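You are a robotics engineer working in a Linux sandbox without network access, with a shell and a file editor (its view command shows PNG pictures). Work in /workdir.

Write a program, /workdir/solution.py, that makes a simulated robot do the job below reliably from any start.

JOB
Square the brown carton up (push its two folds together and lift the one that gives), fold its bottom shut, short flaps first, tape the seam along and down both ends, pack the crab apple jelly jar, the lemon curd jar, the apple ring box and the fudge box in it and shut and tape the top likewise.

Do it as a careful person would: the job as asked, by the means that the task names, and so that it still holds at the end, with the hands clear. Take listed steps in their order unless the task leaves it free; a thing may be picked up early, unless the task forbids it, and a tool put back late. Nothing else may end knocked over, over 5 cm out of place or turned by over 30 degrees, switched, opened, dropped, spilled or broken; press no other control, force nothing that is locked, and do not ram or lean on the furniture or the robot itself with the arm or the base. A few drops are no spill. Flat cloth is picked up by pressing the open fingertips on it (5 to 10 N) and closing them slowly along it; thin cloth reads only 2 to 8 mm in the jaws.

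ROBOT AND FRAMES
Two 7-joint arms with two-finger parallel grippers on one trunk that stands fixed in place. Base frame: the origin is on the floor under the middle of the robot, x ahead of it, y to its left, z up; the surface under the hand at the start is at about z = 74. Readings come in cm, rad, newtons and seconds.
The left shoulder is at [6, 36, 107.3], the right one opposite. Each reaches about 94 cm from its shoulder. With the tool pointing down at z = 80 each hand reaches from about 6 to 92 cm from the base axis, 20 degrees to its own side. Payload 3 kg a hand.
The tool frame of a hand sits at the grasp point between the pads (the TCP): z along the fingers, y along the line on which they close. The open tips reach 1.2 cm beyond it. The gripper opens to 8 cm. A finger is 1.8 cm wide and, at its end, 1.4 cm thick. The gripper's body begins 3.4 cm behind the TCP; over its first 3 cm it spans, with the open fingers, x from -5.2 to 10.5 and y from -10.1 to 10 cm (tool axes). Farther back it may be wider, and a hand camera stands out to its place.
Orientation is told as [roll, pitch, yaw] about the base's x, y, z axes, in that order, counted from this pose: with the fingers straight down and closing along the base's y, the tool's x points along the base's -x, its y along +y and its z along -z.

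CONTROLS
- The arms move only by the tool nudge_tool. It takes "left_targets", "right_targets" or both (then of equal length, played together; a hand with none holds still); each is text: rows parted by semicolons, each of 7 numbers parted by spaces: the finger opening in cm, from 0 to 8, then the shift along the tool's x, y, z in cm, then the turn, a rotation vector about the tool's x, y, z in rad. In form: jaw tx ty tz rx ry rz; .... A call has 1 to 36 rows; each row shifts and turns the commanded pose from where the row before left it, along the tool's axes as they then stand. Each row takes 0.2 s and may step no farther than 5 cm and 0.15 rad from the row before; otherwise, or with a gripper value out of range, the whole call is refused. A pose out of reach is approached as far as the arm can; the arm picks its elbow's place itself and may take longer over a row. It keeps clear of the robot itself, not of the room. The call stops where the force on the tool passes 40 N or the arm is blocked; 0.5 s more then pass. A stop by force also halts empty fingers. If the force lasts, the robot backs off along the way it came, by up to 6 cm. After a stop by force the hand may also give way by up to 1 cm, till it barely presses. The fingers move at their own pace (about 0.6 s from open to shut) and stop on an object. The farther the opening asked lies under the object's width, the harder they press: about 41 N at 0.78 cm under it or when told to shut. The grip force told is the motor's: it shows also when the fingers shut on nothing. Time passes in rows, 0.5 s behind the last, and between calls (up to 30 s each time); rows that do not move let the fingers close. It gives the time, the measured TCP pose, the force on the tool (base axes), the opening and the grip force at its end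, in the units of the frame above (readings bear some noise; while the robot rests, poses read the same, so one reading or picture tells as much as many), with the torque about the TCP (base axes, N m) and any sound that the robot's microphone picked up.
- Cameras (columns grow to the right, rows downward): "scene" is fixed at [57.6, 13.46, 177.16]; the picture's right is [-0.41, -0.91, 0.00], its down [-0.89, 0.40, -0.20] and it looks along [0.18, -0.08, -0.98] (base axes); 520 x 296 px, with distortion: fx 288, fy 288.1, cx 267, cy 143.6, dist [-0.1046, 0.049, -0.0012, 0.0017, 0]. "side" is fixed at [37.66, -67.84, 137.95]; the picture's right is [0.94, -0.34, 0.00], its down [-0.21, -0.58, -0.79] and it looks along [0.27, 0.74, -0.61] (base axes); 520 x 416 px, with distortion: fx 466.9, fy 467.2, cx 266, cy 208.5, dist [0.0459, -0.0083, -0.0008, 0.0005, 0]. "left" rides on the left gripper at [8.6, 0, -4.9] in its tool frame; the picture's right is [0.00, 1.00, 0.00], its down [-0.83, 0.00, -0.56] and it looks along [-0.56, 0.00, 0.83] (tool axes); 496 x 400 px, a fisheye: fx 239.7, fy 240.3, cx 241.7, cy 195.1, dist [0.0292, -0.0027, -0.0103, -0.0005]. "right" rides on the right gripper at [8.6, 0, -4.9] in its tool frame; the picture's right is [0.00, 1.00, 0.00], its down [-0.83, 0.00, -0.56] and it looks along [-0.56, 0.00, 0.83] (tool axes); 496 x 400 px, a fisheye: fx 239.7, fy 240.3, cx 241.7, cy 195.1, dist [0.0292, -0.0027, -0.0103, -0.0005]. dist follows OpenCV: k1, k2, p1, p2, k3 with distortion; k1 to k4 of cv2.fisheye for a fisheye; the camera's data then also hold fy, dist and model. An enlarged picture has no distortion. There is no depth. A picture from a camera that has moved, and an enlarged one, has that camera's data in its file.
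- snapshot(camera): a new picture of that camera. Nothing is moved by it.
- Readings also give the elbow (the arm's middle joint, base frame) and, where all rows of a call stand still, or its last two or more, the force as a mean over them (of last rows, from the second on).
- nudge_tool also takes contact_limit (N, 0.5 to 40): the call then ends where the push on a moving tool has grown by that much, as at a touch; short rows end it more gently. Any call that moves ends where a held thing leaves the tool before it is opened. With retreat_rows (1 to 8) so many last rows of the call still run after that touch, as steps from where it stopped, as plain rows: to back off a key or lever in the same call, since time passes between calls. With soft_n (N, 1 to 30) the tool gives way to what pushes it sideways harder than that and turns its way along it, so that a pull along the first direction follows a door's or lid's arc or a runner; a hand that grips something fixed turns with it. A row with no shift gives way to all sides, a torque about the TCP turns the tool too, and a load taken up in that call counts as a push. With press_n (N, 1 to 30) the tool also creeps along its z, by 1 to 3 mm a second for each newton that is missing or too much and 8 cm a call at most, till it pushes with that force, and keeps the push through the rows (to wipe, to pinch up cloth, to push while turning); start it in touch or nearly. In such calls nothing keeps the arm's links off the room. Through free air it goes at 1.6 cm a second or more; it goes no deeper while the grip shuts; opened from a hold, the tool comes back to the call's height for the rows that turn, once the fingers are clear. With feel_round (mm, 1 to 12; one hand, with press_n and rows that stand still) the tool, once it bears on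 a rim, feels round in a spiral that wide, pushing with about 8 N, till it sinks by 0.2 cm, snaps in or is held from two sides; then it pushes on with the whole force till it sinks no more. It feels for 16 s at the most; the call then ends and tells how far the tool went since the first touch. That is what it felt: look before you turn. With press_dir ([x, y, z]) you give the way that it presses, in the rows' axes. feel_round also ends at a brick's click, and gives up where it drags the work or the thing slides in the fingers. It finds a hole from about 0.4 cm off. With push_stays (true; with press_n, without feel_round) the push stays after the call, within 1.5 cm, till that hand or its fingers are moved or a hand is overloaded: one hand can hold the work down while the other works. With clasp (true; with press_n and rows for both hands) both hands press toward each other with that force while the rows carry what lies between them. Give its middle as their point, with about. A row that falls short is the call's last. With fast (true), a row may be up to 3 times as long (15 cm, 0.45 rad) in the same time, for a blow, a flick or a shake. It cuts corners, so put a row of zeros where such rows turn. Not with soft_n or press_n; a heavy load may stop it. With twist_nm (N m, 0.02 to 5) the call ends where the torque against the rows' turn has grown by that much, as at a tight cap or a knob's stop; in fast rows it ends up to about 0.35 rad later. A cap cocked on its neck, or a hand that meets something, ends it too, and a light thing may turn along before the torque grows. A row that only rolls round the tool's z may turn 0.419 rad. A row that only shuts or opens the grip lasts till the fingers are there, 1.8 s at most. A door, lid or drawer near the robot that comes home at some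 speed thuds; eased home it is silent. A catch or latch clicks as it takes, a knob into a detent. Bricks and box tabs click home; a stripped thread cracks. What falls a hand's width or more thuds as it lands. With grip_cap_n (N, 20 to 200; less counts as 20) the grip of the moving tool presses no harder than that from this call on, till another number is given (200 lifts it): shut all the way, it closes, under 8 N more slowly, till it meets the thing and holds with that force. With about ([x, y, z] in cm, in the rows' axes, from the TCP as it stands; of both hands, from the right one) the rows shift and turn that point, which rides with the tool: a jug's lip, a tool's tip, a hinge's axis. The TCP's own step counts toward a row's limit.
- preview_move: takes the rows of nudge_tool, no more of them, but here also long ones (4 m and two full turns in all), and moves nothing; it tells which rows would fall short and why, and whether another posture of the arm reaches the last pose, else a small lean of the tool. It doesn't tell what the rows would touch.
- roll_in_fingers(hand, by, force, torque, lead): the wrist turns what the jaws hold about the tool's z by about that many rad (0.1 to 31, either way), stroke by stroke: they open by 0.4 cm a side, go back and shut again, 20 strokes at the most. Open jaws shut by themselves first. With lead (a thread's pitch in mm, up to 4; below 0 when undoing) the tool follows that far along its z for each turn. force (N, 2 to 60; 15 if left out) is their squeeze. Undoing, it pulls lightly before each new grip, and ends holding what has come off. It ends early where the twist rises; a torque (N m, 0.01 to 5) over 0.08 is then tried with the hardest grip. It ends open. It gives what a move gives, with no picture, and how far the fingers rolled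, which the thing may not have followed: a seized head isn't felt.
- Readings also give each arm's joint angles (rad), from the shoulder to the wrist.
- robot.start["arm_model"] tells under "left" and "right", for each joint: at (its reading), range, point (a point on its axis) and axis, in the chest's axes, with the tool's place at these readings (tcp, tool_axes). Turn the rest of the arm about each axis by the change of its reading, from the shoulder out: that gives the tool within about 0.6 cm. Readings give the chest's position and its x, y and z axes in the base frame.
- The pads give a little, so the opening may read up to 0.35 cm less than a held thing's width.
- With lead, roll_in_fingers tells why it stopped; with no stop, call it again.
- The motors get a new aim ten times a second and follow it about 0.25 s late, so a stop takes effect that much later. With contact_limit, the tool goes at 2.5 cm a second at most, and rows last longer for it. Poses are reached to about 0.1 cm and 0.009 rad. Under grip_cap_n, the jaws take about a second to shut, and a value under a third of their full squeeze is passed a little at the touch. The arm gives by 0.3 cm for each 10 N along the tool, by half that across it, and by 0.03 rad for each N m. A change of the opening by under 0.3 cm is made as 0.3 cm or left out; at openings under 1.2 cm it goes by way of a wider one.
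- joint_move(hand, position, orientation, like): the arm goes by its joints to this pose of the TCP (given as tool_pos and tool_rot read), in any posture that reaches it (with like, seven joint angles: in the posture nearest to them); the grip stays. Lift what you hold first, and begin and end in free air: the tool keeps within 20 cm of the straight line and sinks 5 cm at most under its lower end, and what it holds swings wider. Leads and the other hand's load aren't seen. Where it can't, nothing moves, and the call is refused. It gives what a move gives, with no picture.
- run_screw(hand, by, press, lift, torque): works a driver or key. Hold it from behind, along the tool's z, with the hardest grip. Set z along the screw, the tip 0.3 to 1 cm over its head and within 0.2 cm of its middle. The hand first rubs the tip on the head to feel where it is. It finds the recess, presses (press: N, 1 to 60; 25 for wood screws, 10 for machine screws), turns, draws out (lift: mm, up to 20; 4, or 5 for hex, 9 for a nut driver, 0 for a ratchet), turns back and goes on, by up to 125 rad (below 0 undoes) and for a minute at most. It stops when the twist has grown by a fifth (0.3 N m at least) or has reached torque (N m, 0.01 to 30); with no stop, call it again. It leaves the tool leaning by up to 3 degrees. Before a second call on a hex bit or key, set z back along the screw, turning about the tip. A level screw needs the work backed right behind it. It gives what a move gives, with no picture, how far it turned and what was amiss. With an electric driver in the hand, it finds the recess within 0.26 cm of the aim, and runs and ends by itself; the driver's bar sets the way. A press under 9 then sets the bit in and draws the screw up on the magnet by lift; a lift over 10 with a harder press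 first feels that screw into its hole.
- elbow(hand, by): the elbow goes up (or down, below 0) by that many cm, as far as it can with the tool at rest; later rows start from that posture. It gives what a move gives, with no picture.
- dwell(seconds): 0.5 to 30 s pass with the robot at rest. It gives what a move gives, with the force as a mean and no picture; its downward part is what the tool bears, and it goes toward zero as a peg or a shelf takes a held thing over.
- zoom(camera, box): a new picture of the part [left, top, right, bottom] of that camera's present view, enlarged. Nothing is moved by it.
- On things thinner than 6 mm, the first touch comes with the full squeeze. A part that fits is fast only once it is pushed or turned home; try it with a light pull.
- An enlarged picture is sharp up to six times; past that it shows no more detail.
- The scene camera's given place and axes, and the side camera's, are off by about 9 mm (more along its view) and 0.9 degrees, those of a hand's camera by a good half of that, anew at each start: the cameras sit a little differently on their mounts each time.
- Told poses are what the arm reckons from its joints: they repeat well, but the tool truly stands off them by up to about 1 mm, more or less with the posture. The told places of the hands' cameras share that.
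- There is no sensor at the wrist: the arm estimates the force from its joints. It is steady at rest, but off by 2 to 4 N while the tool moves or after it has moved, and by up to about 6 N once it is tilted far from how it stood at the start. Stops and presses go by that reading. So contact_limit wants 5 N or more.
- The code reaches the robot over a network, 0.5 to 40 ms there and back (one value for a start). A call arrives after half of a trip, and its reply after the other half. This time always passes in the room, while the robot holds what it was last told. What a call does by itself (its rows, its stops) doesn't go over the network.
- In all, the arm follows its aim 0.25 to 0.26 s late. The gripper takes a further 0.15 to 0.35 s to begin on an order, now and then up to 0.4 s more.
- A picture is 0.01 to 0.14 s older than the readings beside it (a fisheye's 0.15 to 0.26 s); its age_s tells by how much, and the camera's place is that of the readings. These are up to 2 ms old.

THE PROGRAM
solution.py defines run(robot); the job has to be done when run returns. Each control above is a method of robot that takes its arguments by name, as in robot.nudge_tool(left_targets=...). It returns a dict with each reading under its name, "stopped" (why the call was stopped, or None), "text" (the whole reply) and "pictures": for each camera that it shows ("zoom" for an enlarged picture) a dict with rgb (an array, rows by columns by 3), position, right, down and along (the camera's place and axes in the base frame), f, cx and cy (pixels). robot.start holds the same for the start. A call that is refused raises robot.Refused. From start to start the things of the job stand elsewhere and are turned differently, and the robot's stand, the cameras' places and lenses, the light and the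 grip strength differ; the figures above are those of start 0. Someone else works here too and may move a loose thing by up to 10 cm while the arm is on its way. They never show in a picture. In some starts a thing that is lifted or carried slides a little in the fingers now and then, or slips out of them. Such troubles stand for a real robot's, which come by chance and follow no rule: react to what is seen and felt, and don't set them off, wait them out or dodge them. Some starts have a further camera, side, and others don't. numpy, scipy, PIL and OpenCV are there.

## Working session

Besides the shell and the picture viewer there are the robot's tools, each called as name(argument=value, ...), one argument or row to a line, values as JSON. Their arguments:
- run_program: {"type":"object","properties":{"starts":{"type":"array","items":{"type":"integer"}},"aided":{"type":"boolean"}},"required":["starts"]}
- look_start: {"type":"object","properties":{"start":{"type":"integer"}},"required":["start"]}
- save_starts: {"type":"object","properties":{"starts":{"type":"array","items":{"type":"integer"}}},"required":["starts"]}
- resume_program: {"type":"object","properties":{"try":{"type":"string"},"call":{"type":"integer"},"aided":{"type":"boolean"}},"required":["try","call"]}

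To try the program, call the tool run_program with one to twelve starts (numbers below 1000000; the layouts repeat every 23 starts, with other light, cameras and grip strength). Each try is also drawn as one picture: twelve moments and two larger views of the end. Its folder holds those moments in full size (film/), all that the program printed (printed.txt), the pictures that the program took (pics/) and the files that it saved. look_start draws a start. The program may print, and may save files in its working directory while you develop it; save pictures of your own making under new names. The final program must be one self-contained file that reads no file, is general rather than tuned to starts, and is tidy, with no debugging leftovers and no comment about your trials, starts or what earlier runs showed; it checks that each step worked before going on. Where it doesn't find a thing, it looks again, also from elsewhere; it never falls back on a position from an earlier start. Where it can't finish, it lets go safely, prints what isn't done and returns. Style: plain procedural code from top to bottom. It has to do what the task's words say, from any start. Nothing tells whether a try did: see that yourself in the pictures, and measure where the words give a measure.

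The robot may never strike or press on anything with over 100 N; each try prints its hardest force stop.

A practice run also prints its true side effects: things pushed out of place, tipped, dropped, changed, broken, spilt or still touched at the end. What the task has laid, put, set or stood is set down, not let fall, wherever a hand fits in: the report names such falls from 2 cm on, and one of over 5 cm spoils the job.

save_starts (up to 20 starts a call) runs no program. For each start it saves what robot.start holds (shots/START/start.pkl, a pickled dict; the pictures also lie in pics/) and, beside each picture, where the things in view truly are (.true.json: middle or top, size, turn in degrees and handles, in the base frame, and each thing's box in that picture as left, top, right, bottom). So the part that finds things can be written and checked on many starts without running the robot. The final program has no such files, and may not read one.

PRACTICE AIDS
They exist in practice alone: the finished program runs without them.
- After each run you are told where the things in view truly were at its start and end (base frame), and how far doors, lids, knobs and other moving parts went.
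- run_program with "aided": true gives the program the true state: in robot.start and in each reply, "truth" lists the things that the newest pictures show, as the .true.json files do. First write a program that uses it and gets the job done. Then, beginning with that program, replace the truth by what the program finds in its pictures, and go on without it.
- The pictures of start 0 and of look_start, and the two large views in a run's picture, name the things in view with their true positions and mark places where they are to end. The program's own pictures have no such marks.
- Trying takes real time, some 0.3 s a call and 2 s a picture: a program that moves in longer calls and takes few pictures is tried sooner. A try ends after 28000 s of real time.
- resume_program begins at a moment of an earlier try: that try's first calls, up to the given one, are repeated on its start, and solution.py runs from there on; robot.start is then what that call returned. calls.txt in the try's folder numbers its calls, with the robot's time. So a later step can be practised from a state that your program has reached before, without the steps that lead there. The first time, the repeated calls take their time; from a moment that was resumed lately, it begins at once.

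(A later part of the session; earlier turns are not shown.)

run_program(
  starts=[212,213,214,215,216,217,218,219,220,221,222,223],
  aided=true,
)

```text
start 212: the program ran to its end; ended at 1280 s after 655 calls; force stops 0; side effects: parcel gun is still touched; picture: runs/092_start212/film.png
truly, at the start (base frame, cm): crab apple jelly jar middle [57.1, 5.3, 77.1], turned -129.0 degrees; brown carton inside top [68.8, -3.7, 81.8], turned -102.0 degrees; lemon curd jar middle [59.3, -34.1, 77.1], turned -142.0 degrees; apple ring box middle [69.9, 14.6, 77.0], turned -57.0 degrees; fudge box middle [67.7, -44.7, 76.0], turned 44.0 degrees; brown carton left bottom flap middle [65.5, 0.1, 74.8], turned to 0.0 degrees (shut 90.0, open 0.0); brown carton right bottom flap middle [61.0, -20.4, 74.4], turned to -0.0 degrees (shut 90.0, open 0.0); brown carton back bottom flap middle [61.2, -17.4, 75.1], turned to 0.0 degrees (shut 90.0, open 0.0); brown carton front bottom flap middle [64.4, -2.8, 74.2], turned to 0.0 degrees (shut 90.0, open 0.0); brown carton right wall middle [69.0, -22.2, 74.4], turned to 2.0 degrees (shut 90.0, open 0.0); brown carton left wall middle [73.5, -1.7, 74.8], turned to 2.0 degrees (shut 90.0, open 0.0); brown carton back wall middle [69.7, -19.3, 75.1], turned to 178.0 degrees (shut 90.0, open 0.0); red tape gun middle [79.5, 31.4, 76.9], turned 15.0 degrees; brown carton right top flap middle [77.1, -24.0, 74.4], turned to -0.0 degrees (shut 90.0, open 0.0); brown carton left top flap middle [81.6, -3.5, 74.8], turned to 0.0 degrees (shut 90.0, open 0.0); brown carton back top flap middle [78.1, -21.1, 75.1], turned to 0.0 degrees (shut 90.0, open 0.0)
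truly, at the end (base frame, cm): brown carton middle [73.2, -6.6, 79.0], turned -141.0 degrees; crab apple jelly jar middle [66.8, -7.0, 77.2], turned 39.0 degrees; brown carton inside top [68.3, -0.6, 74.8], turned -141.0 degrees; lemon curd jar middle [69.2, 5.3, 77.8], turned -22.0 degrees; apple ring box middle [73.5, -0.1, 77.7], turned -51.0 degrees; fudge box middle [62.5, -1.9, 76.7], turned 129.0 degrees; red tape gun middle [66.1, 9.7, 110.1], turned 68.0 degrees; brown carton back top flap middle [65.4, 2.0, 83.8], turned to 89.9 degrees (shut 90.0, open 0.0); brown carton left top flap middle [73.5, 3.4, 83.4], turned to 89.7 degrees (shut 90.0, open 0.0); brown carton front top flap middle [70.8, -3.6, 83.8], turned to 90.0 degrees (shut 90.0, open 0.0); brown carton right top flap middle [62.7, -5.0, 83.4], turned to 89.7 degrees (shut 90.0, open 0.0); brown carton back wall middle [63.0, 5.0, 79.0], turned to 92.5 degrees (shut 90.0, open 0.0); brown carton left wall middle [76.4, 5.9, 79.0], turned to 87.5 degrees (shut 90.0, open 0.0); brown carton right wall middle [59.8, -7.5, 79.0], turned to 87.5 degrees (shut 90.0, open 0.0); brown carton left bottom flap middle [73.5, 3.4, 74.5], turned to 89.7 degrees (shut 90.0, open 0.0); brown carton back bottom flap middle [65.4, 2.0, 74.2], turned to 90.0 degrees (shut 90.0, open 0.0)
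truly, parts that move: brown carton left bottom flap turns from 90 (shut) to 0 (open) degrees: 0 at the start, 0 to 114.2 on the way, 89.7 at the end; brown carton right bottom flap turns from 90 (shut) to 0 (open) degrees: -0 at the start, -0 to 116.1 on the way, 89.7 at the end; brown carton back bottom flap turns from 90 (shut) to 0 (open) degrees: 0 at the start, -1.5 to 90.3 on the way, 90 at the end; brown carton front bottom flap turns from 90 (shut) to 0 (open) degrees: 0 at the start, -4.1 to 90.3 on the way, 90 at the end; brown carton right wall turns from 90 (shut) to 0 (open) degrees: 2 at the start, 2 to 135 on the way, 87.5 at the end; brown carton left wall turns from 90 (shut) to 0 (open) degrees: 2 at the start, 2 to 135 on the way, 87.5 at the end; brown carton back wall turns from 90 (shut) to 0 (open) degrees: 178 at the start, 45 to 178 on the way, 92.5 at the end; brown carton right top flap turns from 90 (shut) to 0 (open) degrees: -0 at the start, -124.4 to 103.4 on the way, 89.7 at the end
t72 Trouble: stopped in row 9 (right hand): the held thing left the tool; the commanded pose i
t658 Trouble: stopped in row 9 (left hand): the held thing left the tool; the commanded pose is
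t725 Trouble: the crab apple jelly jar did not come down where it should
t1269 Stopped: left hand out of reach, approached as far as the arm can: row 2 (row 2: joint 5, 
t1280 Not done: tape its top, put the tape gun back.

start 213: the program ran to its end; ended at 1014 s after 442 calls; force stops 0; side effects: none; picture: runs/092_start213/film.png
truly, at the start (base frame, cm): brown carton middle [73.1, 16.9, 74.2], turned -83.0 degrees; crab apple jelly jar middle [53.3, 22.6, 77.1], turned -68.0 degrees; brown carton inside top [69.0, 16.4, 81.8], turned -83.0 degrees; lemon curd jar middle [61.5, -12.8, 77.1], turned -172.0 degrees; apple ring box middle [65.3, 38.0, 77.0], turned 84.0 degrees; fudge box middle [72.8, -14.9, 76.0], turned -88.0 degrees; brown carton back bottom flap middle [66.3, 1.0, 75.1], turned to 0.0 degrees (shut 90.0, open 0.0); brown carton back wall middle [74.9, 2.0, 75.1], turned to 178.0 degrees (shut 90.0, open 0.0); brown carton back top flap middle [83.4, 3.0, 75.1], turned to 0.0 degrees (shut 90.0, open 0.0); brown carton left bottom flap middle [64.6, 18.9, 74.8], turned to 0.0 degrees (shut 90.0, open 0.0); brown carton front bottom flap middle [64.6, 15.9, 74.2], turned to 0.0 degrees (shut 90.0, open 0.0); brown carton left wall middle [72.8, 19.9, 74.8], turned to 2.0 degrees (shut 90.0, open 0.0)
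truly, at the end (base frame, cm): brown carton middle [72.6, -7.0, 79.0], turned -140.0 degrees; crab apple jelly jar middle [66.3, -7.8, 77.8], turned -77.0 degrees; brown carton inside top [67.7, -1.1, 74.8], turned -140.0 degrees; lemon curd jar middle [68.4, 4.9, 77.8], turned -71.0 degrees; apple ring box middle [72.8, -0.4, 77.7], turned -50.0 degrees; fudge box middle [61.6, -2.3, 76.7], turned -51.0 degrees; brown carton right top flap middle [62.1, -5.5, 83.4], turned to 89.7 degrees (shut 90.0, open 0.0); brown carton right wall middle [59.2, -8.1, 79.0], turned to 87.5 degrees (shut 90.0, open 0.0); brown carton front top flap middle [70.2, -4.1, 83.8], turned to 90.0 degrees (shut 90.0, open 0.0); brown carton back top flap middle [64.8, 1.5, 83.8], turned to 89.9 degrees (shut 90.0, open 0.0); brown carton back wall middle [62.3, 4.4, 79.0], turned to 92.5 degrees (shut 90.0, open 0.0); brown carton left top flap middle [72.9, 3.0, 83.4], turned to 89.7 degrees (shut 90.0, open 0.0); brown carton left wall middle [75.7, 5.5, 79.0], turned to 87.5 degrees (shut 90.0, open 0.0); brown carton front bottom flap middle [70.2, -4.1, 74.2], turned to 90.0 degrees (shut 90.0, open 0.0); brown carton back bottom flap middle [64.8, 1.5, 74.2], turned to 90.0 degrees (shut 90.0, open 0.0); brown carton left bottom flap middle [72.9, 3.0, 74.5], turned to 89.7 degrees (shut 90.0, open 0.0)
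truly, parts that move: brown carton back bottom flap turns from 90 (shut) to 0 (open) degrees: 0 at the start, -1.5 to 90.3 on the way, 90 at the end; brown carton back wall turns from 90 (shut) to 0 (open) degrees: 178 at the start, 45 to 178 on the way, 92.5 at the end; brown carton back top flap turns from 90 (shut) to 0 (open) degrees: 0 at the start, -126.2 to 90.3 on the way, 89.9 at the end; brown carton left bottom flap turns from 90 (shut) to 0 (open) degrees: 0 at the start, 0 to 114.5 on the way, 89.7 at the end; brown carton front bottom flap turns from 90 (shut) to 0 (open) degrees: 0 at the start, -2.9 to 90.3 on the way, 90 at the end; brown carton left wall turns from 90 (shut) to 0 (open) degrees: 2 at the start, 2 to 135 on the way, 87.5 at the end; brown carton left top flap turns from 90 (shut) to 0 (open) degrees: 0 at the start, -123.1 to 100.5 on the way, 89.7 at the end; brown carton front top flap turns from 90 (shut) to 0 (open) degrees: 0 at the start, -126.3 to 90.3 on the way, 90 at the end
t1014 The carton is packed and taped.

start 214: the program ran to its end; ended at 1070 s after 464 calls; force stops 0; side effects: none; picture: runs/092_start214/film.png
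truly, at the start (base frame, cm): brown carton middle [71.0, 1.0, 74.2], turned -80.0 degrees; crab apple jelly jar middle [59.2, 18.8, 77.1], turned -79.0 degrees; brown carton inside top [66.9, 0.3, 81.8], turned -80.0 degrees; lemon curd jar middle [84.0, -28.2, 77.1], turned 51.0 degrees; apple ring box middle [69.8, 17.9, 77.0], turned 44.0 degrees; fudge box middle [71.9, -42.3, 76.0], turned 120.0 degrees; brown carton right bottom flap middle [66.0, -18.1, 74.4], turned to -0.0 degrees (shut 90.0, open 0.0); brown carton left bottom flap middle [62.4, 2.6, 74.8], turned to 0.0 degrees (shut 90.0, open 0.0); brown carton back bottom flap middle [65.1, -15.2, 75.1], turned to 0.0 degrees (shut 90.0, open 0.0); brown carton left wall middle [70.5, 4.0, 74.8], turned to 2.0 degrees (shut 90.0, open 0.0); brown carton front bottom flap middle [62.5, -0.4, 74.2], turned to 0.0 degrees (shut 90.0, open 0.0); brown carton right wall middle [74.1, -16.7, 74.4], turned to 2.0 degrees (shut 90.0, open 0.0); red tape gun middle [77.1, 35.1, 76.9], turned -22.0 degrees; brown carton back wall middle [73.6, -13.7, 75.1], turned to 178.0 degrees (shut 90.0, open 0.0); brown carton left top flap middle [78.6, 5.4, 74.8], turned to 0.0 degrees (shut 90.0, open 0.0)
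truly, at the end (base frame, cm): brown carton middle [72.9, -6.8, 79.0], turned -142.0 degrees; crab apple jelly jar middle [66.7, -7.5, 77.8], turned -80.0 degrees; brown carton inside top [68.1, -0.8, 74.8], turned -142.0 degrees; lemon curd jar middle [68.9, 5.4, 77.8], turned 168.0 degrees; apple ring box middle [73.4, -0.3, 77.7], turned -52.0 degrees; fudge box middle [61.9, -1.7, 76.7], turned -52.0 degrees; brown carton right top flap middle [62.4, -5.1, 83.4], turned to 89.7 degrees (shut 90.0, open 0.0); brown carton right wall middle [59.5, -7.6, 79.0], turned to 87.5 degrees (shut 90.0, open 0.0); brown carton back top flap middle [65.2, 1.9, 83.8], turned to 90.0 degrees (shut 90.0, open 0.0); brown carton front top flap middle [70.5, -3.8, 83.8], turned to 90.0 degrees (shut 90.0, open 0.0); brown carton back wall middle [62.8, 4.9, 79.0], turned to 92.5 degrees (shut 90.0, open 0.0); red tape gun middle [76.8, 34.6, 76.9], turned -19.0 degrees; brown carton left top flap middle [73.3, 3.2, 83.4], turned to 89.7 degrees (shut 90.0, open 0.0); brown carton right bottom flap middle [62.4, -5.1, 74.5], turned to 89.7 degrees (shut 90.0, open 0.0); brown carton left wall middle [76.2, 5.7, 79.0], turned to 87.5 degrees (shut 90.0, open 0.0); brown carton back bottom flap middle [65.2, 1.9, 74.2], turned to 90.0 degrees (shut 90.0, open 0.0)
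truly, parts that move: brown carton right bottom flap turns from 90 (shut) to 0 (open) degrees: -0 at the start, -0 to 118.7 on the way, 89.7 at the end; brown carton left bottom flap turns from 90 (shut) to 0 (open) degrees: 0 at the start, 0 to 114 on the way, 89.7 at the end; brown carton back bottom flap turns from 90 (shut) to 0 (open) degrees: 0 at the start, -3.2 to 90.3 on the way, 90 at the end; brown carton left wall turns from 90 (shut) to 0 (open) degrees: 2 at the start, 2 to 135 on the way, 87.5 at the end; brown carton front bottom flap turns from 90 (shut) to 0 (open) degrees: 0 at the start, -0.5 to 90.3 on the way, 90 at the end; brown carton right wall turns from 90 (shut) to 0 (open) degrees: 2 at the start, 2 to 135 on the way, 87.5 at the end; brown carton back wall turns from 90 (shut) to 0 (open) degrees: 178 at the start, 45 to 178 on the way, 92.5 at the end; brown carton left top flap turns from 90 (shut) to 0 (open) degrees: 0 at the start, -123 to 103.9 on the way, 89.7 at the end
t1070 The carton is packed and taped.

start 215: the program ran to its end; ended at 1041 s after 456 calls; force stops 0; side effects: none; picture: runs/092_start215/film.png
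truly, at the start (base frame, cm): crab apple jelly jar middle [65.0, 28.1, 77.1], turned -50.0 degrees; brown carton inside top [68.2, 6.5, 81.8], turned -89.0 degrees; lemon curd jar middle [72.6, -29.3, 77.1], turned -41.0 degrees; apple ring box middle [90.3, 26.2, 77.0], turned 1.0 degrees; fudge box middle [89.9, -23.3, 76.0], turned 60.0 degrees; brown carton right bottom flap middle [64.4, -11.6, 74.4], turned to -0.0 degrees (shut 90.0, open 0.0); brown carton back bottom flap middle [64.0, -8.6, 75.1], turned to 0.0 degrees (shut 90.0, open 0.0); brown carton left bottom flap middle [64.1, 9.4, 74.8], turned to 0.0 degrees (shut 90.0, open 0.0); brown carton front bottom flap middle [63.8, 6.4, 74.2], turned to 0.0 degrees (shut 90.0, open 0.0); brown carton right wall middle [72.6, -11.5, 74.4], turned to 2.0 degrees (shut 90.0, open 0.0); brown carton back wall middle [72.6, -8.4, 75.1], turned to 178.0 degrees (shut 90.0, open 0.0); brown carton left wall middle [72.4, 9.6, 74.8], turned to 2.0 degrees (shut 90.0, open 0.0); brown carton left top flap middle [80.6, 9.7, 74.8], turned to 0.0 degrees (shut 90.0, open 0.0); brown carton right top flap middle [80.9, -11.3, 74.4], turned to -0.0 degrees (shut 90.0, open 0.0); brown carton back top flap middle [81.2, -8.3, 75.1], turned to 0.0 degrees (shut 90.0, open 0.0); red tape gun middle [75.5, 41.2, 76.9], turned -2.0 degrees
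truly, at the end (base frame, cm): brown carton middle [72.7, -6.9, 79.0], turned -141.0 degrees; crab apple jelly jar middle [66.1, -7.7, 77.8], turned -77.0 degrees; brown carton inside top [67.9, -0.9, 74.8], turned -141.0 degrees; lemon curd jar middle [68.6, 5.0, 77.8], turned 72.0 degrees; apple ring box middle [73.1, -0.2, 77.7], turned -51.0 degrees; fudge box middle [62.0, -2.1, 76.7], turned 129.0 degrees; brown carton right top flap middle [62.2, -5.3, 83.4], turned to 89.7 degrees (shut 90.0, open 0.0); brown carton right wall middle [59.3, -7.8, 79.0], turned to 87.5 degrees (shut 90.0, open 0.0); brown carton back top flap middle [65.0, 1.7, 83.8], turned to 89.9 degrees (shut 90.0, open 0.0); brown carton front top flap middle [70.3, -3.9, 83.8], turned to 90.0 degrees (shut 90.0, open 0.0); brown carton back wall middle [62.6, 4.7, 79.0], turned to 92.5 degrees (shut 90.0, open 0.0); red tape gun middle [75.5, 41.4, 76.9], turned -1.0 degrees; brown carton left top flap middle [73.1, 3.1, 83.4], turned to 89.7 degrees (shut 90.0, open 0.0); brown carton right bottom flap middle [62.2, -5.3, 74.5], turned to 89.7 degrees (shut 90.0, open 0.0); brown carton left wall middle [75.9, 5.6, 79.0], turned to 87.5 degrees (shut 90.0, open 0.0); brown carton back bottom flap middle [65.0, 1.7, 74.2], turned to 90.0 degrees (shut 90.0, open 0.0)
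truly, parts that move: brown carton right bottom flap turns from 90 (shut) to 0 (open) degrees: -0 at the start, -0 to 116.8 on the way, 89.7 at the end; brown carton back bottom flap turns from 90 (shut) to 0 (open) degrees: 0 at the start, -1.5 to 90.3 on the way, 90 at the end; brown carton left bottom flap turns from 90 (shut) to 0 (open) degrees: 0 at the start, 0 to 115.8 on the way, 89.7 at the end; brown carton front bottom flap turns from 90 (shut) to 0 (open) degrees: 0 at the start, -4.6 to 90.4 on the way, 90 at the end; brown carton right wall turns from 90 (shut) to 0 (open) degrees: 2 at the start, 2 to 135 on the way, 87.5 at the end; brown carton back wall turns from 90 (shut) to 0 (open) degrees: 178 at the start, 45 to 178 on the way, 92.5 at the end; brown carton left wall turns from 90 (shut) to 0 (open) degrees: 2 at the start, 2 to 135 on the way, 87.5 at the end; brown carton left top flap turns from 90 (shut) to 0 (open) degrees: 0 at the start, -124.3 to 102.7 on the way, 89.7 at the end
t1041 The carton is packed and taped.

start 216: the program ran to its end; ended at 1145 s after 525 calls; force stops 0; side effects: none; picture: runs/092_start216/film.png
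truly, at the start (base frame, cm): brown carton middle [68.4, 6.2, 74.2], turned -87.0 degrees; crab apple jelly jar middle [72.7, 26.3, 77.1], turned 41.0 degrees; brown carton inside top [64.2, 5.9, 81.8], turned -87.0 degrees; lemon curd jar middle [61.5, -22.2, 77.1], turned 28.0 degrees; apple ring box middle [58.9, 24.0, 77.0], turned -86.0 degrees; fudge box middle [73.7, -23.5, 76.0], turned 1.0 degrees; brown carton back bottom flap middle [60.6, -9.3, 75.1], turned to 0.0 degrees (shut 90.0, open 0.0); brown carton back wall middle [69.2, -8.8, 75.1], turned to 178.0 degrees (shut 90.0, open 0.0); red tape gun middle [75.6, 43.4, 76.9], turned 8.0 degrees; brown carton left bottom flap middle [60.0, 8.7, 74.8], turned to 0.0 degrees (shut 90.0, open 0.0); brown carton left wall middle [68.2, 9.2, 74.8], turned to 2.0 degrees (shut 90.0, open 0.0); brown carton front bottom flap middle [59.8, 5.7, 74.2], turned to 0.0 degrees (shut 90.0, open 0.0); brown carton back top flap middle [77.8, -8.3, 75.1], turned to 0.0 degrees (shut 90.0, open 0.0); brown carton left top flap middle [76.5, 9.6, 74.8], turned to 0.0 degrees (shut 90.0, open 0.0)
truly, at the end (base frame, cm): brown carton middle [73.7, -5.9, 79.0], turned -140.0 degrees; crab apple jelly jar middle [67.2, -6.7, 77.8], turned 20.0 degrees; brown carton inside top [68.7, -0.1, 74.8], turned -140.0 degrees; lemon curd jar middle [69.4, 5.9, 77.8], turned 138.0 degrees; apple ring box middle [74.1, 0.9, 77.7], turned -50.0 degrees; fudge box middle [62.9, -1.4, 76.7], turned 131.0 degrees; brown carton right top flap middle [63.2, -4.6, 83.4], turned to 89.7 degrees (shut 90.0, open 0.0); brown carton right wall middle [60.3, -7.2, 79.0], turned to 87.5 degrees (shut 90.0, open 0.0); brown carton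 back top flap middle [65.8, 2.4, 83.8], turned to 89.9 degrees (shut 90.0, open 0.0); brown carton back wall middle [63.3, 5.3, 79.0], turned to 92.5 degrees (shut 90.0, open 0.0); brown carton front top flap middle [71.2, -3.0, 83.8], turned to 90.0 degrees (shut 90.0, open 0.0); brown carton left top flap middle [73.8, 4.0, 83.4], turned to 89.7 degrees (shut 90.0, open 0.0); red tape gun middle [76.5, 43.7, 76.9], turned 11.0 degrees; brown carton left wall middle [76.6, 6.6, 79.0], turned to 87.5 degrees (shut 90.0, open 0.0); brown carton back bottom flap middle [65.8, 2.4, 74.2], turned to 90.0 degrees (shut 90.0, open 0.0); brown carton front bottom flap middle [71.2, -3.0, 74.2], turned to 90.0 degrees (shut 90.0, open 0.0)
truly, parts that move: brown carton back bottom flap turns from 90 (shut) to 0 (open) degrees: 0 at the start, -1.5 to 90.3 on the way, 90 at the end; brown carton back wall turns from 90 (shut) to 0 (open) degrees: 178 at the start, 45 to 178 on the way, 92.5 at the end; brown carton left bottom flap turns from 90 (shut) to 0 (open) degrees: 0 at the start, 0 to 113.6 on the way, 89.7 at the end; brown carton left wall turns from 90 (shut) to 0 (open) degrees: 2 at the start, 2 to 135 on the way, 87.5 at the end; brown carton front bottom flap turns from 90 (shut) to 0 (open) degrees: 0 at the start, -2.6 to 90.3 on the way, 90 at the end; brown carton back top flap turns from 90 (shut) to 0 (open) degrees: 0 at the start, -126.4 to 90.3 on the way, 89.9 at the end; brown carton left top flap turns from 90 (shut) to 0 (open) degrees: 0 at the start, -122.7 to 102.9 on the way, 89.7 at the end; brown carton front top flap turns from 90 (shut) to 0 (open) degrees: 0 at the start, -125.5 to 90.3 on the way, 90 at the end
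t921 Trouble: stopped in row 4 (left hand): the held thing left the tool; the commanded pose is
t1145 The carton is packed and taped.

start 217: the program ran to its end; ended at 1040 s after 462 calls; force stops 0; side effects: none; picture: runs/092_start217/film.png
truly, at the start (base frame, cm): brown carton middle [67.3, 1.0, 74.2], turned -77.0 degrees; crab apple jelly jar middle [64.2, 31.7, 77.1], turned 142.0 degrees; brown carton inside top [63.2, 0.0, 81.8], turned -77.0 degrees; lemon curd jar middle [60.4, -32.0, 77.1], turned 33.0 degrees; apple ring box middle [91.9, 22.9, 77.0], turned 94.0 degrees; fudge box middle [79.2, -31.5, 76.0], turned -68.0 degrees; brown carton back bottom flap middle [62.3, -15.6, 75.1], turned to 0.0 degrees (shut 90.0, open 0.0); brown carton right bottom flap middle [63.4, -18.4, 74.4], turned to -0.0 degrees (shut 90.0, open 0.0); brown carton left bottom flap middle [58.6, 2.1, 74.8], turned to 0.0 degrees (shut 90.0, open 0.0); brown carton right wall middle [71.4, -16.6, 74.4], turned to 2.0 degrees (shut 90.0, open 0.0); brown carton back wall middle [70.7, -13.6, 75.1], turned to 178.0 degrees (shut 90.0, open 0.0); brown carton left wall middle [66.6, 3.9, 74.8], turned to 2.0 degrees (shut 90.0, open 0.0); brown carton front bottom flap middle [58.9, -1.0, 74.2], turned to 0.0 degrees (shut 90.0, open 0.0); brown carton left top flap middle [74.7, 5.8, 74.8], turned to 0.0 degrees (shut 90.0, open 0.0); brown carton right top flap middle [79.4, -14.7, 74.4], turned to -0.0 degrees (shut 90.0, open 0.0); brown carton back top flap middle [79.1, -11.7, 75.1], turned to 0.0 degrees (shut 90.0, open 0.0)
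truly, at the end (base frame, cm): brown carton middle [74.3, -6.1, 79.0], turned -138.0 degrees; crab apple jelly jar middle [68.0, -7.0, 77.8], turned 122.0 degrees; brown carton inside top [69.2, -0.4, 74.8], turned -138.0 degrees; lemon curd jar middle [69.8, 5.5, 77.8], turned 157.0 degrees; apple ring box middle [74.6, 0.5, 77.7], turned 132.0 degrees; fudge box middle [63.5, -1.9, 76.7], turned 132.0 degrees; brown carton right top flap middle [63.8, -5.1, 83.4], turned to 89.9 degrees (shut 90.0, open 0.0); brown carton right wall middle [61.0, -7.8, 79.0], turned to 87.5 degrees (shut 90.0, open 0.0); brown carton back top flap middle [66.2, 2.0, 83.8], turned to 90.1 degrees (shut 90.0, open 0.0); brown carton back wall middle [63.6, 4.8, 79.0], turned to 92.5 degrees (shut 90.0, open 0.0); brown carton front top flap middle [71.8, -3.3, 83.8], turned to 90.2 degrees (shut 90.0, open 0.0); brown carton left top flap middle [74.2, 3.8, 83.4], turned to 89.9 degrees (shut 90.0, open 0.0); brown carton right bottom flap middle [63.8, -5.1, 74.5], turned to 89.7 degrees (shut 90.0, open 0.0); brown carton left wall middle [76.9, 6.5, 79.0], turned to 87.5 degrees (shut 90.0, open 0.0); brown carton back bottom flap middle [66.2, 2.0, 74.2], turned to 90.0 degrees (shut 90.0, open 0.0); brown carton left bottom flap middle [74.2, 3.8, 74.5], turned to 89.7 degrees (shut 90.0, open 0.0)
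truly, parts that move: brown carton back bottom flap turns from 90 (shut) to 0 (open) degrees: 0 at the start, -1.6 to 90.3 on the way, 90 at the end; brown carton right bottom flap turns from 90 (shut) to 0 (open) degrees: -0 at the start, -0 to 119.7 on the way, 89.7 at the end; brown carton left bottom flap turns from 90 (shut) to 0 (open) degrees: 0 at the start, 0 to 114.7 on the way, 89.7 at the end; brown carton right wall turns from 90 (shut) to 0 (open) degrees: 2 at the start, 2 to 135 on the way, 87.5 at the end; brown carton back wall turns from 90 (shut) to 0 (open) degrees: 178 at the start, 45 to 178 on the way, 92.5 at the end; brown carton left wall turns from 90 (shut) to 0 (open) degrees: 2 at the start, 2 to 135 on the way, 87.5 at the end; brown carton front bottom flap turns from 90 (shut) to 0 (open) degrees: 0 at the start, -0.8 to 90.3 on the way, 90 at the end; brown carton left top flap turns from 90 (shut) to 0 (open) degrees: 0 at the start, -124.2 to 104.8 on the way, 89.9 at the end
t1040 The carton is packed and taped.

start 218: the program ran to its end; ended at 1273 s after 578 calls; force stops 0; side effects: none; picture: runs/092_start218/film.png
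truly, at the start (base frame, cm): brown carton middle [72.7, -8.7, 74.2], turned -88.0 degrees; crab apple jelly jar middle [60.7, 6.5, 77.1], turned 118.0 degrees; brown carton inside top [68.5, -8.8, 81.8], turned -88.0 degrees; lemon curd jar middle [63.8, -41.0, 77.1], turned -127.0 degrees; apple ring box middle [85.8, 15.0, 77.0], turned 17.0 degrees; fudge box middle [83.4, -40.4, 76.0], turned -101.0 degrees; brown carton left bottom flap middle [64.4, -6.0, 74.8], turned to 0.0 degrees (shut 90.0, open 0.0); brown carton front bottom flap middle [64.1, -9.0, 74.2], turned to 0.0 degrees (shut 90.0, open 0.0); brown carton back bottom flap middle [64.6, -24.0, 75.1], turned to 0.0 degrees (shut 90.0, open 0.0); brown carton left wall middle [72.6, -5.7, 74.8], turned to 2.0 degrees (shut 90.0, open 0.0); brown carton back wall middle [73.3, -23.6, 75.1], turned to 178.0 degrees (shut 90.0, open 0.0); brown carton left top flap middle [80.9, -5.4, 74.8], turned to 0.0 degrees (shut 90.0, open 0.0)
truly, at the end (base frame, cm): brown carton middle [72.9, -7.0, 79.0], turned -141.0 degrees; crab apple jelly jar middle [66.2, -7.8, 77.8], turned 126.0 degrees; brown carton inside top [68.1, -1.0, 74.8], turned -141.0 degrees; lemon curd jar middle [68.6, 4.9, 77.8], turned -2.0 degrees; apple ring box middle [73.3, -0.3, 77.7], turned -51.0 degrees; fudge box middle [61.8, -2.2, 76.7], turned -52.0 degrees; brown carton right top flap middle [62.4, -5.3, 83.4], turned to 89.7 degrees (shut 90.0, open 0.0); brown carton right wall middle [59.5, -7.8, 79.0], turned to 87.6 degrees (shut 90.0, open 0.0); brown carton front top flap middle [70.5, -4.0, 83.8], turned to 90.0 degrees (shut 90.0, open 0.0); brown carton back top flap middle [65.2, 1.7, 83.8], turned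 to 89.9 degrees (shut 90.0, open 0.0); brown carton back wall middle [62.8, 4.6, 79.0], turned to 92.4 degrees (shut 90.0, open 0.0); red tape gun middle [77.8, 29.4, 76.9], turned 2.0 degrees; brown carton left top flap middle [73.3, 3.0, 83.4], turned to 89.7 degrees (shut 90.0, open 0.0); brown carton left wall middle [76.2, 5.5, 79.0], turned to 87.6 degrees (shut 90.0, open 0.0); brown carton front bottom flap middle [70.5, -4.0, 74.2], turned to 90.0 degrees (shut 90.0, open 0.0); brown carton back bottom flap middle [65.2, 1.7, 74.2], turned to 90.0 degrees (shut 90.0, open 0.0)
truly, parts that move: brown carton left bottom flap turns from 90 (shut) to 0 (open) degrees: 0 at the start, 0 to 113.2 on the way, 89.7 at the end; brown carton front bottom flap turns from 90 (shut) to 0 (open) degrees: 0 at the start, -1.3 to 90.3 on the way, 90 at the end; brown carton back bottom flap turns from 90 (shut) to 0 (open) degrees: 0 at the start, -1.5 to 90.3 on the way, 90 at the end; brown carton left wall turns from 90 (shut) to 0 (open) degrees: 2 at the start, 2 to 135 on the way, 87.6 at the end; brown carton back wall turns from 90 (shut) to 0 (open) degrees: 178 at the start, 45 to 178 on the way, 92.4 at the end; brown carton left top flap turns from 90 (shut) to 0 (open) degrees: 0 at the start, -123.1 to 103.2 on the way, 89.7 at the end; brown carton back top flap turns from 90 (shut) to 0 (open) degrees: 0 at the start, -126.5 to 90.3 on the way, 89.9 at the end; brown carton front top flap turns from 90 (shut) to 0 (open) degrees: 0 at the start, -125.8 to 90.3 on the way, 90 at the end
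t936 Trouble: stopped in row 3 (left hand): the held thing left the tool; the commanded pose is
t1035 Trouble: stopped in row 3 (left hand): the held thing left the tool; the commanded pose is
t1198 Trouble: stopped in row 28 (left hand): the held thing left the tool; the commanded pose i
t1273 The carton is packed and taped.

start 219: the program ran to its end; ended at 1064 s after 473 calls; force stops 0; side effects: none; picture: runs/092_start219/film.png
truly, at the start (base frame, cm): brown carton middle [67.4, 3.3, 74.2], turned -83.0 degrees; crab apple jelly jar middle [75.8, 23.5, 77.1], turned 23.0 degrees; brown carton inside top [63.2, 2.8, 81.8], turned -83.0 degrees; lemon curd jar middle [65.6, -27.2, 77.1], turned -123.0 degrees; apple ring box middle [87.3, 23.4, 77.0], turned -167.0 degrees; fudge box middle [75.0, -30.3, 76.0], turned -118.0 degrees; brown carton back bottom flap middle [60.8, -12.6, 75.1], turned to 0.0 degrees (shut 90.0, open 0.0); brown carton left wall middle [67.0, 6.3, 74.8], turned to 2.0 degrees (shut 90.0, open 0.0); brown carton left bottom flap middle [58.8, 5.3, 74.8], turned to 0.0 degrees (shut 90.0, open 0.0); brown carton left top flap middle [75.2, 7.4, 74.8], turned to 0.0 degrees (shut 90.0, open 0.0); brown carton back wall middle [69.3, -11.5, 75.1], turned to 178.0 degrees (shut 90.0, open 0.0); brown carton front bottom flap middle [58.8, 2.2, 74.2], turned to 0.0 degrees (shut 90.0, open 0.0); brown carton front top flap middle [76.0, 4.4, 74.2], turned to 0.0 degrees (shut 90.0, open 0.0); red tape gun middle [82.5, 38.7, 76.9], turned -4.0 degrees; brown carton back top flap middle [77.9, -10.4, 75.1], turned to 0.0 degrees (shut 90.0, open 0.0)
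truly, at the end (base frame, cm): brown carton middle [72.9, -6.6, 79.0], turned -141.0 degrees; crab apple jelly jar middle [66.3, -7.1, 77.8], turned 9.0 degrees; brown carton inside top [68.1, -0.6, 74.8], turned -141.0 degrees; lemon curd jar middle [69.1, 5.5, 77.8], turned -9.0 degrees; apple ring box middle [73.3, 0.0, 77.7], turned 129.0 degrees; fudge box middle [62.4, -1.7, 76.7], turned -51.0 degrees; brown carton right top flap middle [62.4, -5.0, 83.4], turned to 89.7 degrees (shut 90.0, open 0.0); brown carton right wall middle [59.5, -7.5, 79.0], turned to 87.5 degrees (shut 90.0, open 0.0); brown carton back top flap middle [65.2, 2.0, 83.8], turned to 89.9 degrees (shut 90.0, open 0.0); brown carton front top flap middle [70.5, -3.6, 83.8], turned to 90.0 degrees (shut 90.0, open 0.0); brown carton back wall middle [62.8, 5.0, 79.0], turned to 92.5 degrees (shut 90.0, open 0.0); brown carton left top flap middle [73.3, 3.4, 83.4], turned to 89.7 degrees (shut 90.0, open 0.0); brown carton left wall middle [76.2, 5.9, 79.0], turned to 87.5 degrees (shut 90.0, open 0.0); red tape gun middle [83.3, 38.6, 76.9], turned -2.0 degrees; brown carton back bottom flap middle [65.2, 2.0, 74.2], turned to 90.0 degrees (shut 90.0, open 0.0); brown carton front bottom flap middle [70.5, -3.6, 74.2], turned to 90.0 degrees (shut 90.0, open 0.0)
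truly, parts that move: brown carton back bottom flap turns from 90 (shut) to 0 (open) degrees: 0 at the start, -1.5 to 90.3 on the way, 90 at the end; brown carton left wall turns from 90 (shut) to 0 (open) degrees: 2 at the start, 2 to 135 on the way, 87.5 at the end; brown carton left bottom flap turns from 90 (shut) to 0 (open) degrees: 0 at the start, 0 to 113.4 on the way, 89.7 at the end; brown carton left top flap turns from 90 (shut) to 0 (open) degrees: 0 at the start, -123.2 to 102.1 on the way, 89.7 at the end; brown carton back wall turns from 90 (shut) to 0 (open) degrees: 178 at the start, 45 to 178 on the way, 92.5 at the end; brown carton front bottom flap turns from 90 (shut) to 0 (open) degrees: 0 at the start, -1.8 to 90.3 on the way, 90 at the end; brown carton front top flap turns from 90 (shut) to 0 (open) degrees: 0 at the start, -124.3 to 90.3 on the way, 90 at the end; brown carton back top flap turns from 90 (shut) to 0 (open) degrees: 0 at the start, -126.6 to 90.3 on the way, 89.9 at the end
t1064 The carton is packed and taped.

start 220: the program ran to its end; ended at 1078 s after 476 calls; force stops 0; side effects: none; picture: runs/092_start220/film.png
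truly, at the start (base frame, cm): crab apple jelly jar middle [83.2, 37.4, 77.1], turned 87.0 degrees; brown carton inside top [68.8, 17.5, 81.8], turned -90.0 degrees; lemon curd jar middle [64.6, -24.9, 77.1], turned 71.0 degrees; apple ring box middle [65.7, 35.6, 77.0], turned -43.0 degrees; fudge box middle [79.5, -18.8, 76.0], turned 10.0 degrees; brown carton left bottom flap middle [64.8, 20.5, 74.8], turned to 0.0 degrees (shut 90.0, open 0.0); brown carton front bottom flap middle [64.4, 17.5, 74.2], turned to 0.0 degrees (shut 90.0, open 0.0); brown carton left wall middle [73.0, 20.5, 74.8], turned to 2.0 degrees (shut 90.0, open 0.0); brown carton back bottom flap middle [64.4, 2.5, 75.1], turned to 0.0 degrees (shut 90.0, open 0.0); red tape gun middle [72.9, 48.8, 76.9], turned 0.0 degrees; brown carton left top flap middle [81.3, 20.5, 74.8], turned to 0.0 degrees (shut 90.0, open 0.0); brown carton front top flap middle [81.6, 17.5, 74.2], turned to 0.0 degrees (shut 90.0, open 0.0); brown carton back wall middle [73.0, 2.5, 75.1], turned to 178.0 degrees (shut 90.0, open 0.0)
truly, at the end (base frame, cm): brown carton middle [73.4, -6.3, 79.0], turned -140.0 degrees; crab apple jelly jar middle [66.8, -7.1, 77.8], turned 34.0 degrees; brown carton inside top [68.5, -0.5, 74.8], turned -140.0 degrees; lemon curd jar middle [68.9, 5.6, 77.8], turned -179.0 degrees; apple ring box middle [73.6, 0.4, 77.7], turned -50.0 degrees; fudge box middle [62.3, -1.7, 76.7], turned 130.0 degrees; brown carton right top flap middle [62.9, -5.0, 83.4], turned to 89.7 degrees (shut 90.0, open 0.0); brown carton right wall middle [60.1, -7.6, 79.0], turned to 87.5 degrees (shut 90.0, open 0.0); brown carton back top flap middle [65.5, 2.1, 83.8], turned to 89.9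 degrees (shut 90.0, open 0.0); brown carton back wall middle [63.0, 5.0, 79.0], turned to 92.5 degrees (shut 90.0, open 0.0); brown carton front top flap middle [71.0, -3.4, 83.8], turned to 90.0 degrees (shut 90.0, open 0.0); brown carton left top flap middle [73.6, 3.7, 83.4], turned to 89.7 degrees (shut 90.0, open 0.0); red tape gun middle [73.1, 48.8, 76.9], turned 1.0 degrees; brown carton left wall middle [76.4, 6.3, 79.0], turned to 87.5 degrees (shut 90.0, open 0.0); brown carton back bottom flap middle [65.5, 2.1, 74.2], turned to 90.0 degrees (shut 90.0, open 0.0); brown carton front bottom flap middle [71.0, -3.4, 74.2], turned to 90.0 degrees (shut 90.0, open 0.0)
truly, parts that move: brown carton left bottom flap turns from 90 (shut) to 0 (open) degrees: 0 at the start, 0 to 112.9 on the way, 89.7 at the end; brown carton front bottom flap turns from 90 (shut) to 0 (open) degrees: 0 at the start, -0.7 to 90.3 on the way, 90 at the end; brown carton left wall turns from 90 (shut) to 0 (open) degrees: 2 at the start, 2 to 135 on the way, 87.5 at the end; brown carton back bottom flap turns from 90 (shut) to 0 (open) degrees: 0 at the start, -1.5 to 90.3 on the way, 90 at the end; brown carton left top flap turns from 90 (shut) to 0 (open) degrees: 0 at the start, -124.2 to 103.8 on the way, 89.7 at the end; brown carton front top flap turns from 90 (shut) to 0 (open) degrees: 0 at the start, -123.6 to 90.3 on the way, 90 at the end; brown carton back wall turns from 90 (shut) to 0 (open) degrees: 178 at the start, 45 to 178 on the way, 92.5 at the end; brown carton right bottom flap turns from 90 (shut) to 0 (open) degrees: -0 at the start, -0 to 117.2 on the way, 89.7 at the end
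t31 Trouble: the lemon curd jar is not between the fingers
t1078 The carton is packed and taped.

start 221: the program ran to its end; ended at 1023 s after 444 calls; force stops 0; side effects: none; picture: runs/092_start221/film.png
truly, at the start (base frame, cm): brown carton middle [68.2, 9.7, 74.2], turned -92.0 degrees; crab apple jelly jar middle [61.6, 25.5, 77.1], turned -126.0 degrees; brown carton inside top [64.0, 9.8, 81.8], turned -92.0 degrees; lemon curd jar middle [62.1, -27.3, 77.1], turned 160.0 degrees; apple ring box middle [74.7, 27.7, 77.0], turned 25.0 degrees; fudge box middle [73.3, -29.7, 76.0], turned 82.0 degrees; brown carton right bottom flap middle [59.3, -8.0, 74.4], turned to -0.0 degrees (shut 90.0, open 0.0); brown carton right wall middle [67.5, -8.3, 74.4], turned to 2.0 degrees (shut 90.0, open 0.0); brown carton back bottom flap middle [59.0, -5.0, 75.1], turned to 0.0 degrees (shut 90.0, open 0.0); brown carton back wall middle [67.6, -5.3, 75.1], turned to 178.0 degrees (shut 90.0, open 0.0); brown carton left bottom flap middle [60.1, 13.0, 74.8], turned to 0.0 degrees (shut 90.0, open 0.0); brown carton right top flap middle [75.8, -8.6, 74.4], turned to -0.0 degrees (shut 90.0, open 0.0); brown carton front bottom flap middle [59.6, 10.0, 74.2], turned to 0.0 degrees (shut 90.0, open 0.0); brown carton back top flap middle [76.3, -5.6, 75.1], turned to 0.0 degrees (shut 90.0, open 0.0); brown carton left wall middle [68.3, 12.7, 74.8], turned to 2.0 degrees (shut 90.0, open 0.0)
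truly, at the end (base frame, cm): brown carton middle [73.3, -6.5, 79.0], turned -140.0 degrees; crab apple jelly jar middle [66.6, -7.2, 77.8], turned -153.0 degrees; brown carton inside top [68.4, -0.7, 74.8], turned -140.0 degrees; lemon curd jar middle [69.3, 5.1, 77.8], turned -81.0 degrees; apple ring box middle [73.5, 0.4, 77.7], turned -51.0 degrees; fudge box middle [62.8, -2.0, 76.7], turned 130.0 degrees; brown carton right top flap middle [62.8, -5.1, 83.4], turned to 89.7 degrees (shut 90.0, open 0.0); brown carton right wall middle [59.9, -7.7, 79.0], turned to 87.5 degrees (shut 90.0, open 0.0); brown carton back top flap middle [65.4, 1.9, 83.8], turned to 90.0 degrees (shut 90.0, open 0.0); brown carton back wall middle [63.0, 4.8, 79.0], turned to 92.5 degrees (shut 90.0, open 0.0); brown carton front top flap middle [70.9, -3.6, 83.8], turned to 90.0 degrees (shut 90.0, open 0.0); red tape gun middle [75.7, 42.8, 76.9], turned -11.0 degrees; brown carton left top flap middle [73.5, 3.4, 83.4], turned to 89.7 degrees (shut 90.0, open 0.0); brown carton right bottom flap middle [62.8, -5.1, 74.5], turned to 89.7 degrees (shut 90.0, open 0.0); brown carton left wall middle [76.3, 6.0, 79.0], turned to 87.5 degrees (shut 90.0, open 0.0); brown carton back bottom flap middle [65.4, 1.9, 74.2], turned to 90.0 degrees (shut 90.0, open 0.0)
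truly, parts that move: brown carton right bottom flap turns from 90 (shut) to 0 (open) degrees: -0 at the start, -0 to 117 on the way, 89.7 at the end; brown carton right wall turns from 90 (shut) to 0 (open) degrees: 2 at the start, 2 to 135 on the way, 87.5 at the end; brown carton back bottom flap turns from 90 (shut) to 0 (open) degrees: 0 at the start, -1.5 to 90.3 on the way, 90 at the end; brown carton back wall turns from 90 (shut) to 0 (open) degrees: 178 at the start, 45 to 178 on the way, 92.5 at the end; brown carton left bottom flap turns from 90 (shut) to 0 (open) degrees: 0 at the start, 0 to 115 on the way, 89.7 at the end; brown carton right top flap turns from 90 (shut) to 0 (open) degrees: -0 at the start, -124 to 102.9 on the way, 89.7 at the end; brown carton front bottom flap turns from 90 (shut) to 0 (open) degrees: 0 at the start, -2 to 90.3 on the way, 90 at the end; brown carton back top flap turns from 90 (shut) to 0 (open) degrees: 0 at the start, -125.4 to 90.3 on the way, 90 at the end
t1023 The carton is packed and taped.

start 222: the program ran to its end; ended at 1114 s after 492 calls; force stops 0; side effects: none; picture: runs/092_start222/film.png
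truly, at the start (base frame, cm): brown carton middle [67.4, 5.2, 74.2], turned -89.0 degrees; crab apple jelly jar middle [67.2, 23.6, 77.1], turned 135.0 degrees; brown carton inside top [63.2, 5.1, 81.8], turned -89.0 degrees; lemon curd jar middle [65.3, -22.9, 77.1], turned 74.0 degrees; apple ring box middle [80.9, 26.3, 77.0], turned 2.0 degrees; fudge box middle [68.0, -36.1, 76.0], turned -109.0 degrees; brown carton right wall middle [67.8, -12.9, 74.4], turned to 2.0 degrees (shut 90.0, open 0.0); brown carton back wall middle [67.7, -9.8, 75.1], turned to 178.0 degrees (shut 90.0, open 0.0); brown carton back bottom flap middle [59.1, -10.0, 75.1], turned to 0.0 degrees (shut 90.0, open 0.0); brown carton right top flap middle [76.0, -12.7, 74.4], turned to -0.0 degrees (shut 90.0, open 0.0); brown carton back top flap middle [76.3, -9.7, 75.1], turned to 0.0 degrees (shut 90.0, open 0.0); brown carton left bottom flap middle [59.1, 8.0, 74.8], turned to 0.0 degrees (shut 90.0, open 0.0); red tape gun middle [71.1, 41.5, 76.9], turned -9.0 degrees; brown carton front bottom flap middle [58.8, 5.0, 74.2], turned to 0.0 degrees (shut 90.0, open 0.0); brown carton left wall middle [67.4, 8.2, 74.8], turned to 2.0 degrees (shut 90.0, open 0.0); brown carton left top flap middle [75.6, 8.3, 74.8], turned to 0.0 degrees (shut 90.0, open 0.0)
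truly, at the end (base frame, cm): brown carton middle [73.1, -6.5, 79.0], turned -141.0 degrees; crab apple jelly jar middle [66.8, -7.1, 77.8], turned 120.0 degrees; brown carton inside top [68.2, -0.6, 74.8], turned -141.0 degrees; lemon curd jar middle [69.1, 5.4, 77.8], turned -176.0 degrees; apple ring box middle [73.6, 0.3, 77.7], turned -51.0 degrees; fudge box middle [62.3, -1.8, 76.7], turned -50.0 degrees; brown carton right top flap middle [62.6, -5.0, 83.4], turned to 89.9 degrees (shut 90.0, open 0.0); brown carton right wall middle [59.7, -7.5, 79.0], turned to 87.5 degrees (shut 90.0, open 0.0); red tape gun middle [72.3, 41.5, 76.9], turned -7.0 degrees; brown carton back top flap middle [65.3, 2.0, 83.8], turned to 90.2 degrees (shut 90.0, open 0.0); brown carton back wall middle [62.9, 5.0, 79.0], turned to 92.5 degrees (shut 90.0, open 0.0); brown carton front top flap middle [70.7, -3.5, 83.8], turned to 90.2 degrees (shut 90.0, open 0.0); brown carton left top flap middle [73.4, 3.5, 83.4], turned to 89.9 degrees (shut 90.0, open 0.0); brown carton left wall middle [76.3, 6.0, 79.0], turned to 87.5 degrees (shut 90.0, open 0.0); brown carton back bottom flap middle [65.3, 2.0, 74.2], turned to 90.0 degrees (shut 90.0, open 0.0); brown carton front bottom flap middle [70.7, -3.5, 74.2], turned to 90.0 degrees (shut 90.0, open 0.0)
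truly, parts that move: brown carton right wall turns from 90 (shut) to 0 (open) degrees: 2 at the start, 2 to 135 on the way, 87.5 at the end; brown carton back wall turns from 90 (shut) to 0 (open) degrees: 178 at the start, 45 to 178 on the way, 92.5 at the end; brown carton back bottom flap turns from 90 (shut) to 0 (open) degrees: 0 at the start, -1.4 to 90.3 on the way, 90 at the end; brown carton right top flap turns from 90 (shut) to 0 (open) degrees: -0 at the start, -124.7 to 104.9 on the way, 89.9 at the end; brown carton back top flap turns from 90 (shut) to 0 (open) degrees: 0 at the start, -125.7 to 90.3 on the way, 90.2 at the end; brown carton left bottom flap turns from 90 (shut) to 0 (open) degrees: 0 at the start, 0 to 113.4 on the way, 89.7 at the end; brown carton front bottom flap turns from 90 (shut) to 0 (open) degrees: 0 at the start, -2.5 to 90.3 on the way, 90 at the end; brown carton left wall turns from 90 (shut) to 0 (open) degrees: 2 at the start, 2 to 135 on the way, 87.5 at the end
t976 Trouble: stopped in row 17 (left hand): the held thing left the tool; the commanded pose i
t1114 The carton is packed and taped.

start 223: the program ran to its end; ended at 1018 s after 446 calls; force stops 0; side effects: none; picture: runs/092_start223/film.png
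truly, at the start (base frame, cm): brown carton middle [72.8, 17.3, 74.2], turned -109.0 degrees; crab apple jelly jar middle [57.6, 35.2, 77.1], turned -92.0 degrees; brown carton inside top [68.8, 18.7, 81.8], turned -109.0 degrees; lemon curd jar middle [61.9, -27.1, 77.1], turned 164.0 degrees; apple ring box middle [81.4, 39.5, 77.0], turned 0.0 degrees; fudge box middle [65.3, -13.3, 76.0], turned 13.0 degrees; brown carton left bottom flap middle [66.0, 22.9, 74.8], turned to 0.0 degrees (shut 90.0, open 0.0); brown carton right wall middle [66.9, 0.3, 74.4], turned to 2.0 degrees (shut 90.0, open 0.0); brown carton front bottom flap middle [64.6, 20.1, 74.2], turned to 0.0 degrees (shut 90.0, open 0.0); brown carton back wall middle [67.9, 3.2, 75.1], turned to 178.0 degrees (shut 90.0, open 0.0); brown carton back top flap middle [76.0, 0.3, 75.1], turned to 0.0 degrees (shut 90.0, open 0.0); brown carton right bottom flap middle [59.1, 3.0, 74.4], turned to -0.0 degrees (shut 90.0, open 0.0); brown carton back bottom flap middle [59.7, 6.0, 75.1], turned to 0.0 degrees (shut 90.0, open 0.0); brown carton left wall middle [73.8, 20.2, 74.8], turned to 2.0 degrees (shut 90.0, open 0.0)
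truly, at the end (base frame, cm): brown carton middle [73.4, -6.4, 79.0], turned -140.0 degrees; crab apple jelly jar middle [66.7, -7.3, 77.8], turned -122.0 degrees; brown carton inside top [68.5, -0.5, 74.8], turned -140.0 degrees; lemon curd jar middle [69.1, 5.5, 77.8], turned -80.0 degrees; apple ring box middle [73.9, 0.1, 77.7], turned -50.0 degrees; fudge box middle [62.3, -1.8, 76.7], turned 129.0 degrees; brown carton right top flap middle [62.8, -5.0, 83.4], turned to 89.7 degrees (shut 90.0, open 0.0); brown carton right wall middle [60.0, -7.5, 79.0], turned to 87.5 degrees (shut 90.0, open 0.0); brown carton back top flap middle [65.5, 2.1, 83.8], turned to 89.9 degrees (shut 90.0, open 0.0); brown carton back wall middle [63.0, 5.0, 79.0], turned to 92.5 degrees (shut 90.0, open 0.0); brown carton front top flap middle [70.9, -3.5, 83.8], turned to 90.0 degrees (shut 90.0, open 0.0); brown carton left top flap middle [73.6, 3.6, 83.4], turned to 89.7 degrees (shut 90.0, open 0.0); brown carton left wall middle [76.4, 6.2, 79.0], turned to 87.5 degrees (shut 90.0, open 0.0); brown carton back bottom flap middle [65.5, 2.1, 74.2], turned to 90.0 degrees (shut 90.0, open 0.0); brown carton front bottom flap middle [70.9, -3.5, 74.2], turned to 90.0 degrees (shut 90.0, open 0.0); brown carton left bottom flap middle [73.6, 3.6, 74.5], turned to 89.7 degrees (shut 90.0, open 0.0)
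truly, parts that move: brown carton left bottom flap turns from 90 (shut) to 0 (open) degrees: 0 at the start, 0 to 113.1 on the way, 89.7 at the end; brown carton right wall turns from 90 (shut) to 0 (open) degrees: 2 at the start, 2 to 89.5 on the way, 87.5 at the end; brown carton front bottom flap turns from 90 (shut) to 0 (open) degrees: 0 at the start, -0.9 to 90.3 on the way, 90 at the end; brown carton back wall turns from 90 (shut) to 0 (open) degrees: 178 at the start, 45 to 178 on the way, 92.5 at the end; brown carton back top flap turns from 90 (shut) to 0 (open) degrees: 0 at the start, -127.2 to 90.3 on the way, 89.9 at the end; brown carton right bottom flap turns from 90 (shut) to 0 (open) degrees: -0 at the start, -0 to 116.2 on the way, 89.7 at the end; brown carton back bottom flap turns from 90 (shut) to 0 (open) degrees: 0 at the start, -1.5 to 90.3 on the way, 90 at the end; brown carton left wall turns from 90 (shut) to 0 (open) degrees: 2 at the start, 2 to 135 on the way, 87.5 at the end
t1018 The carton is packed and taped.
```

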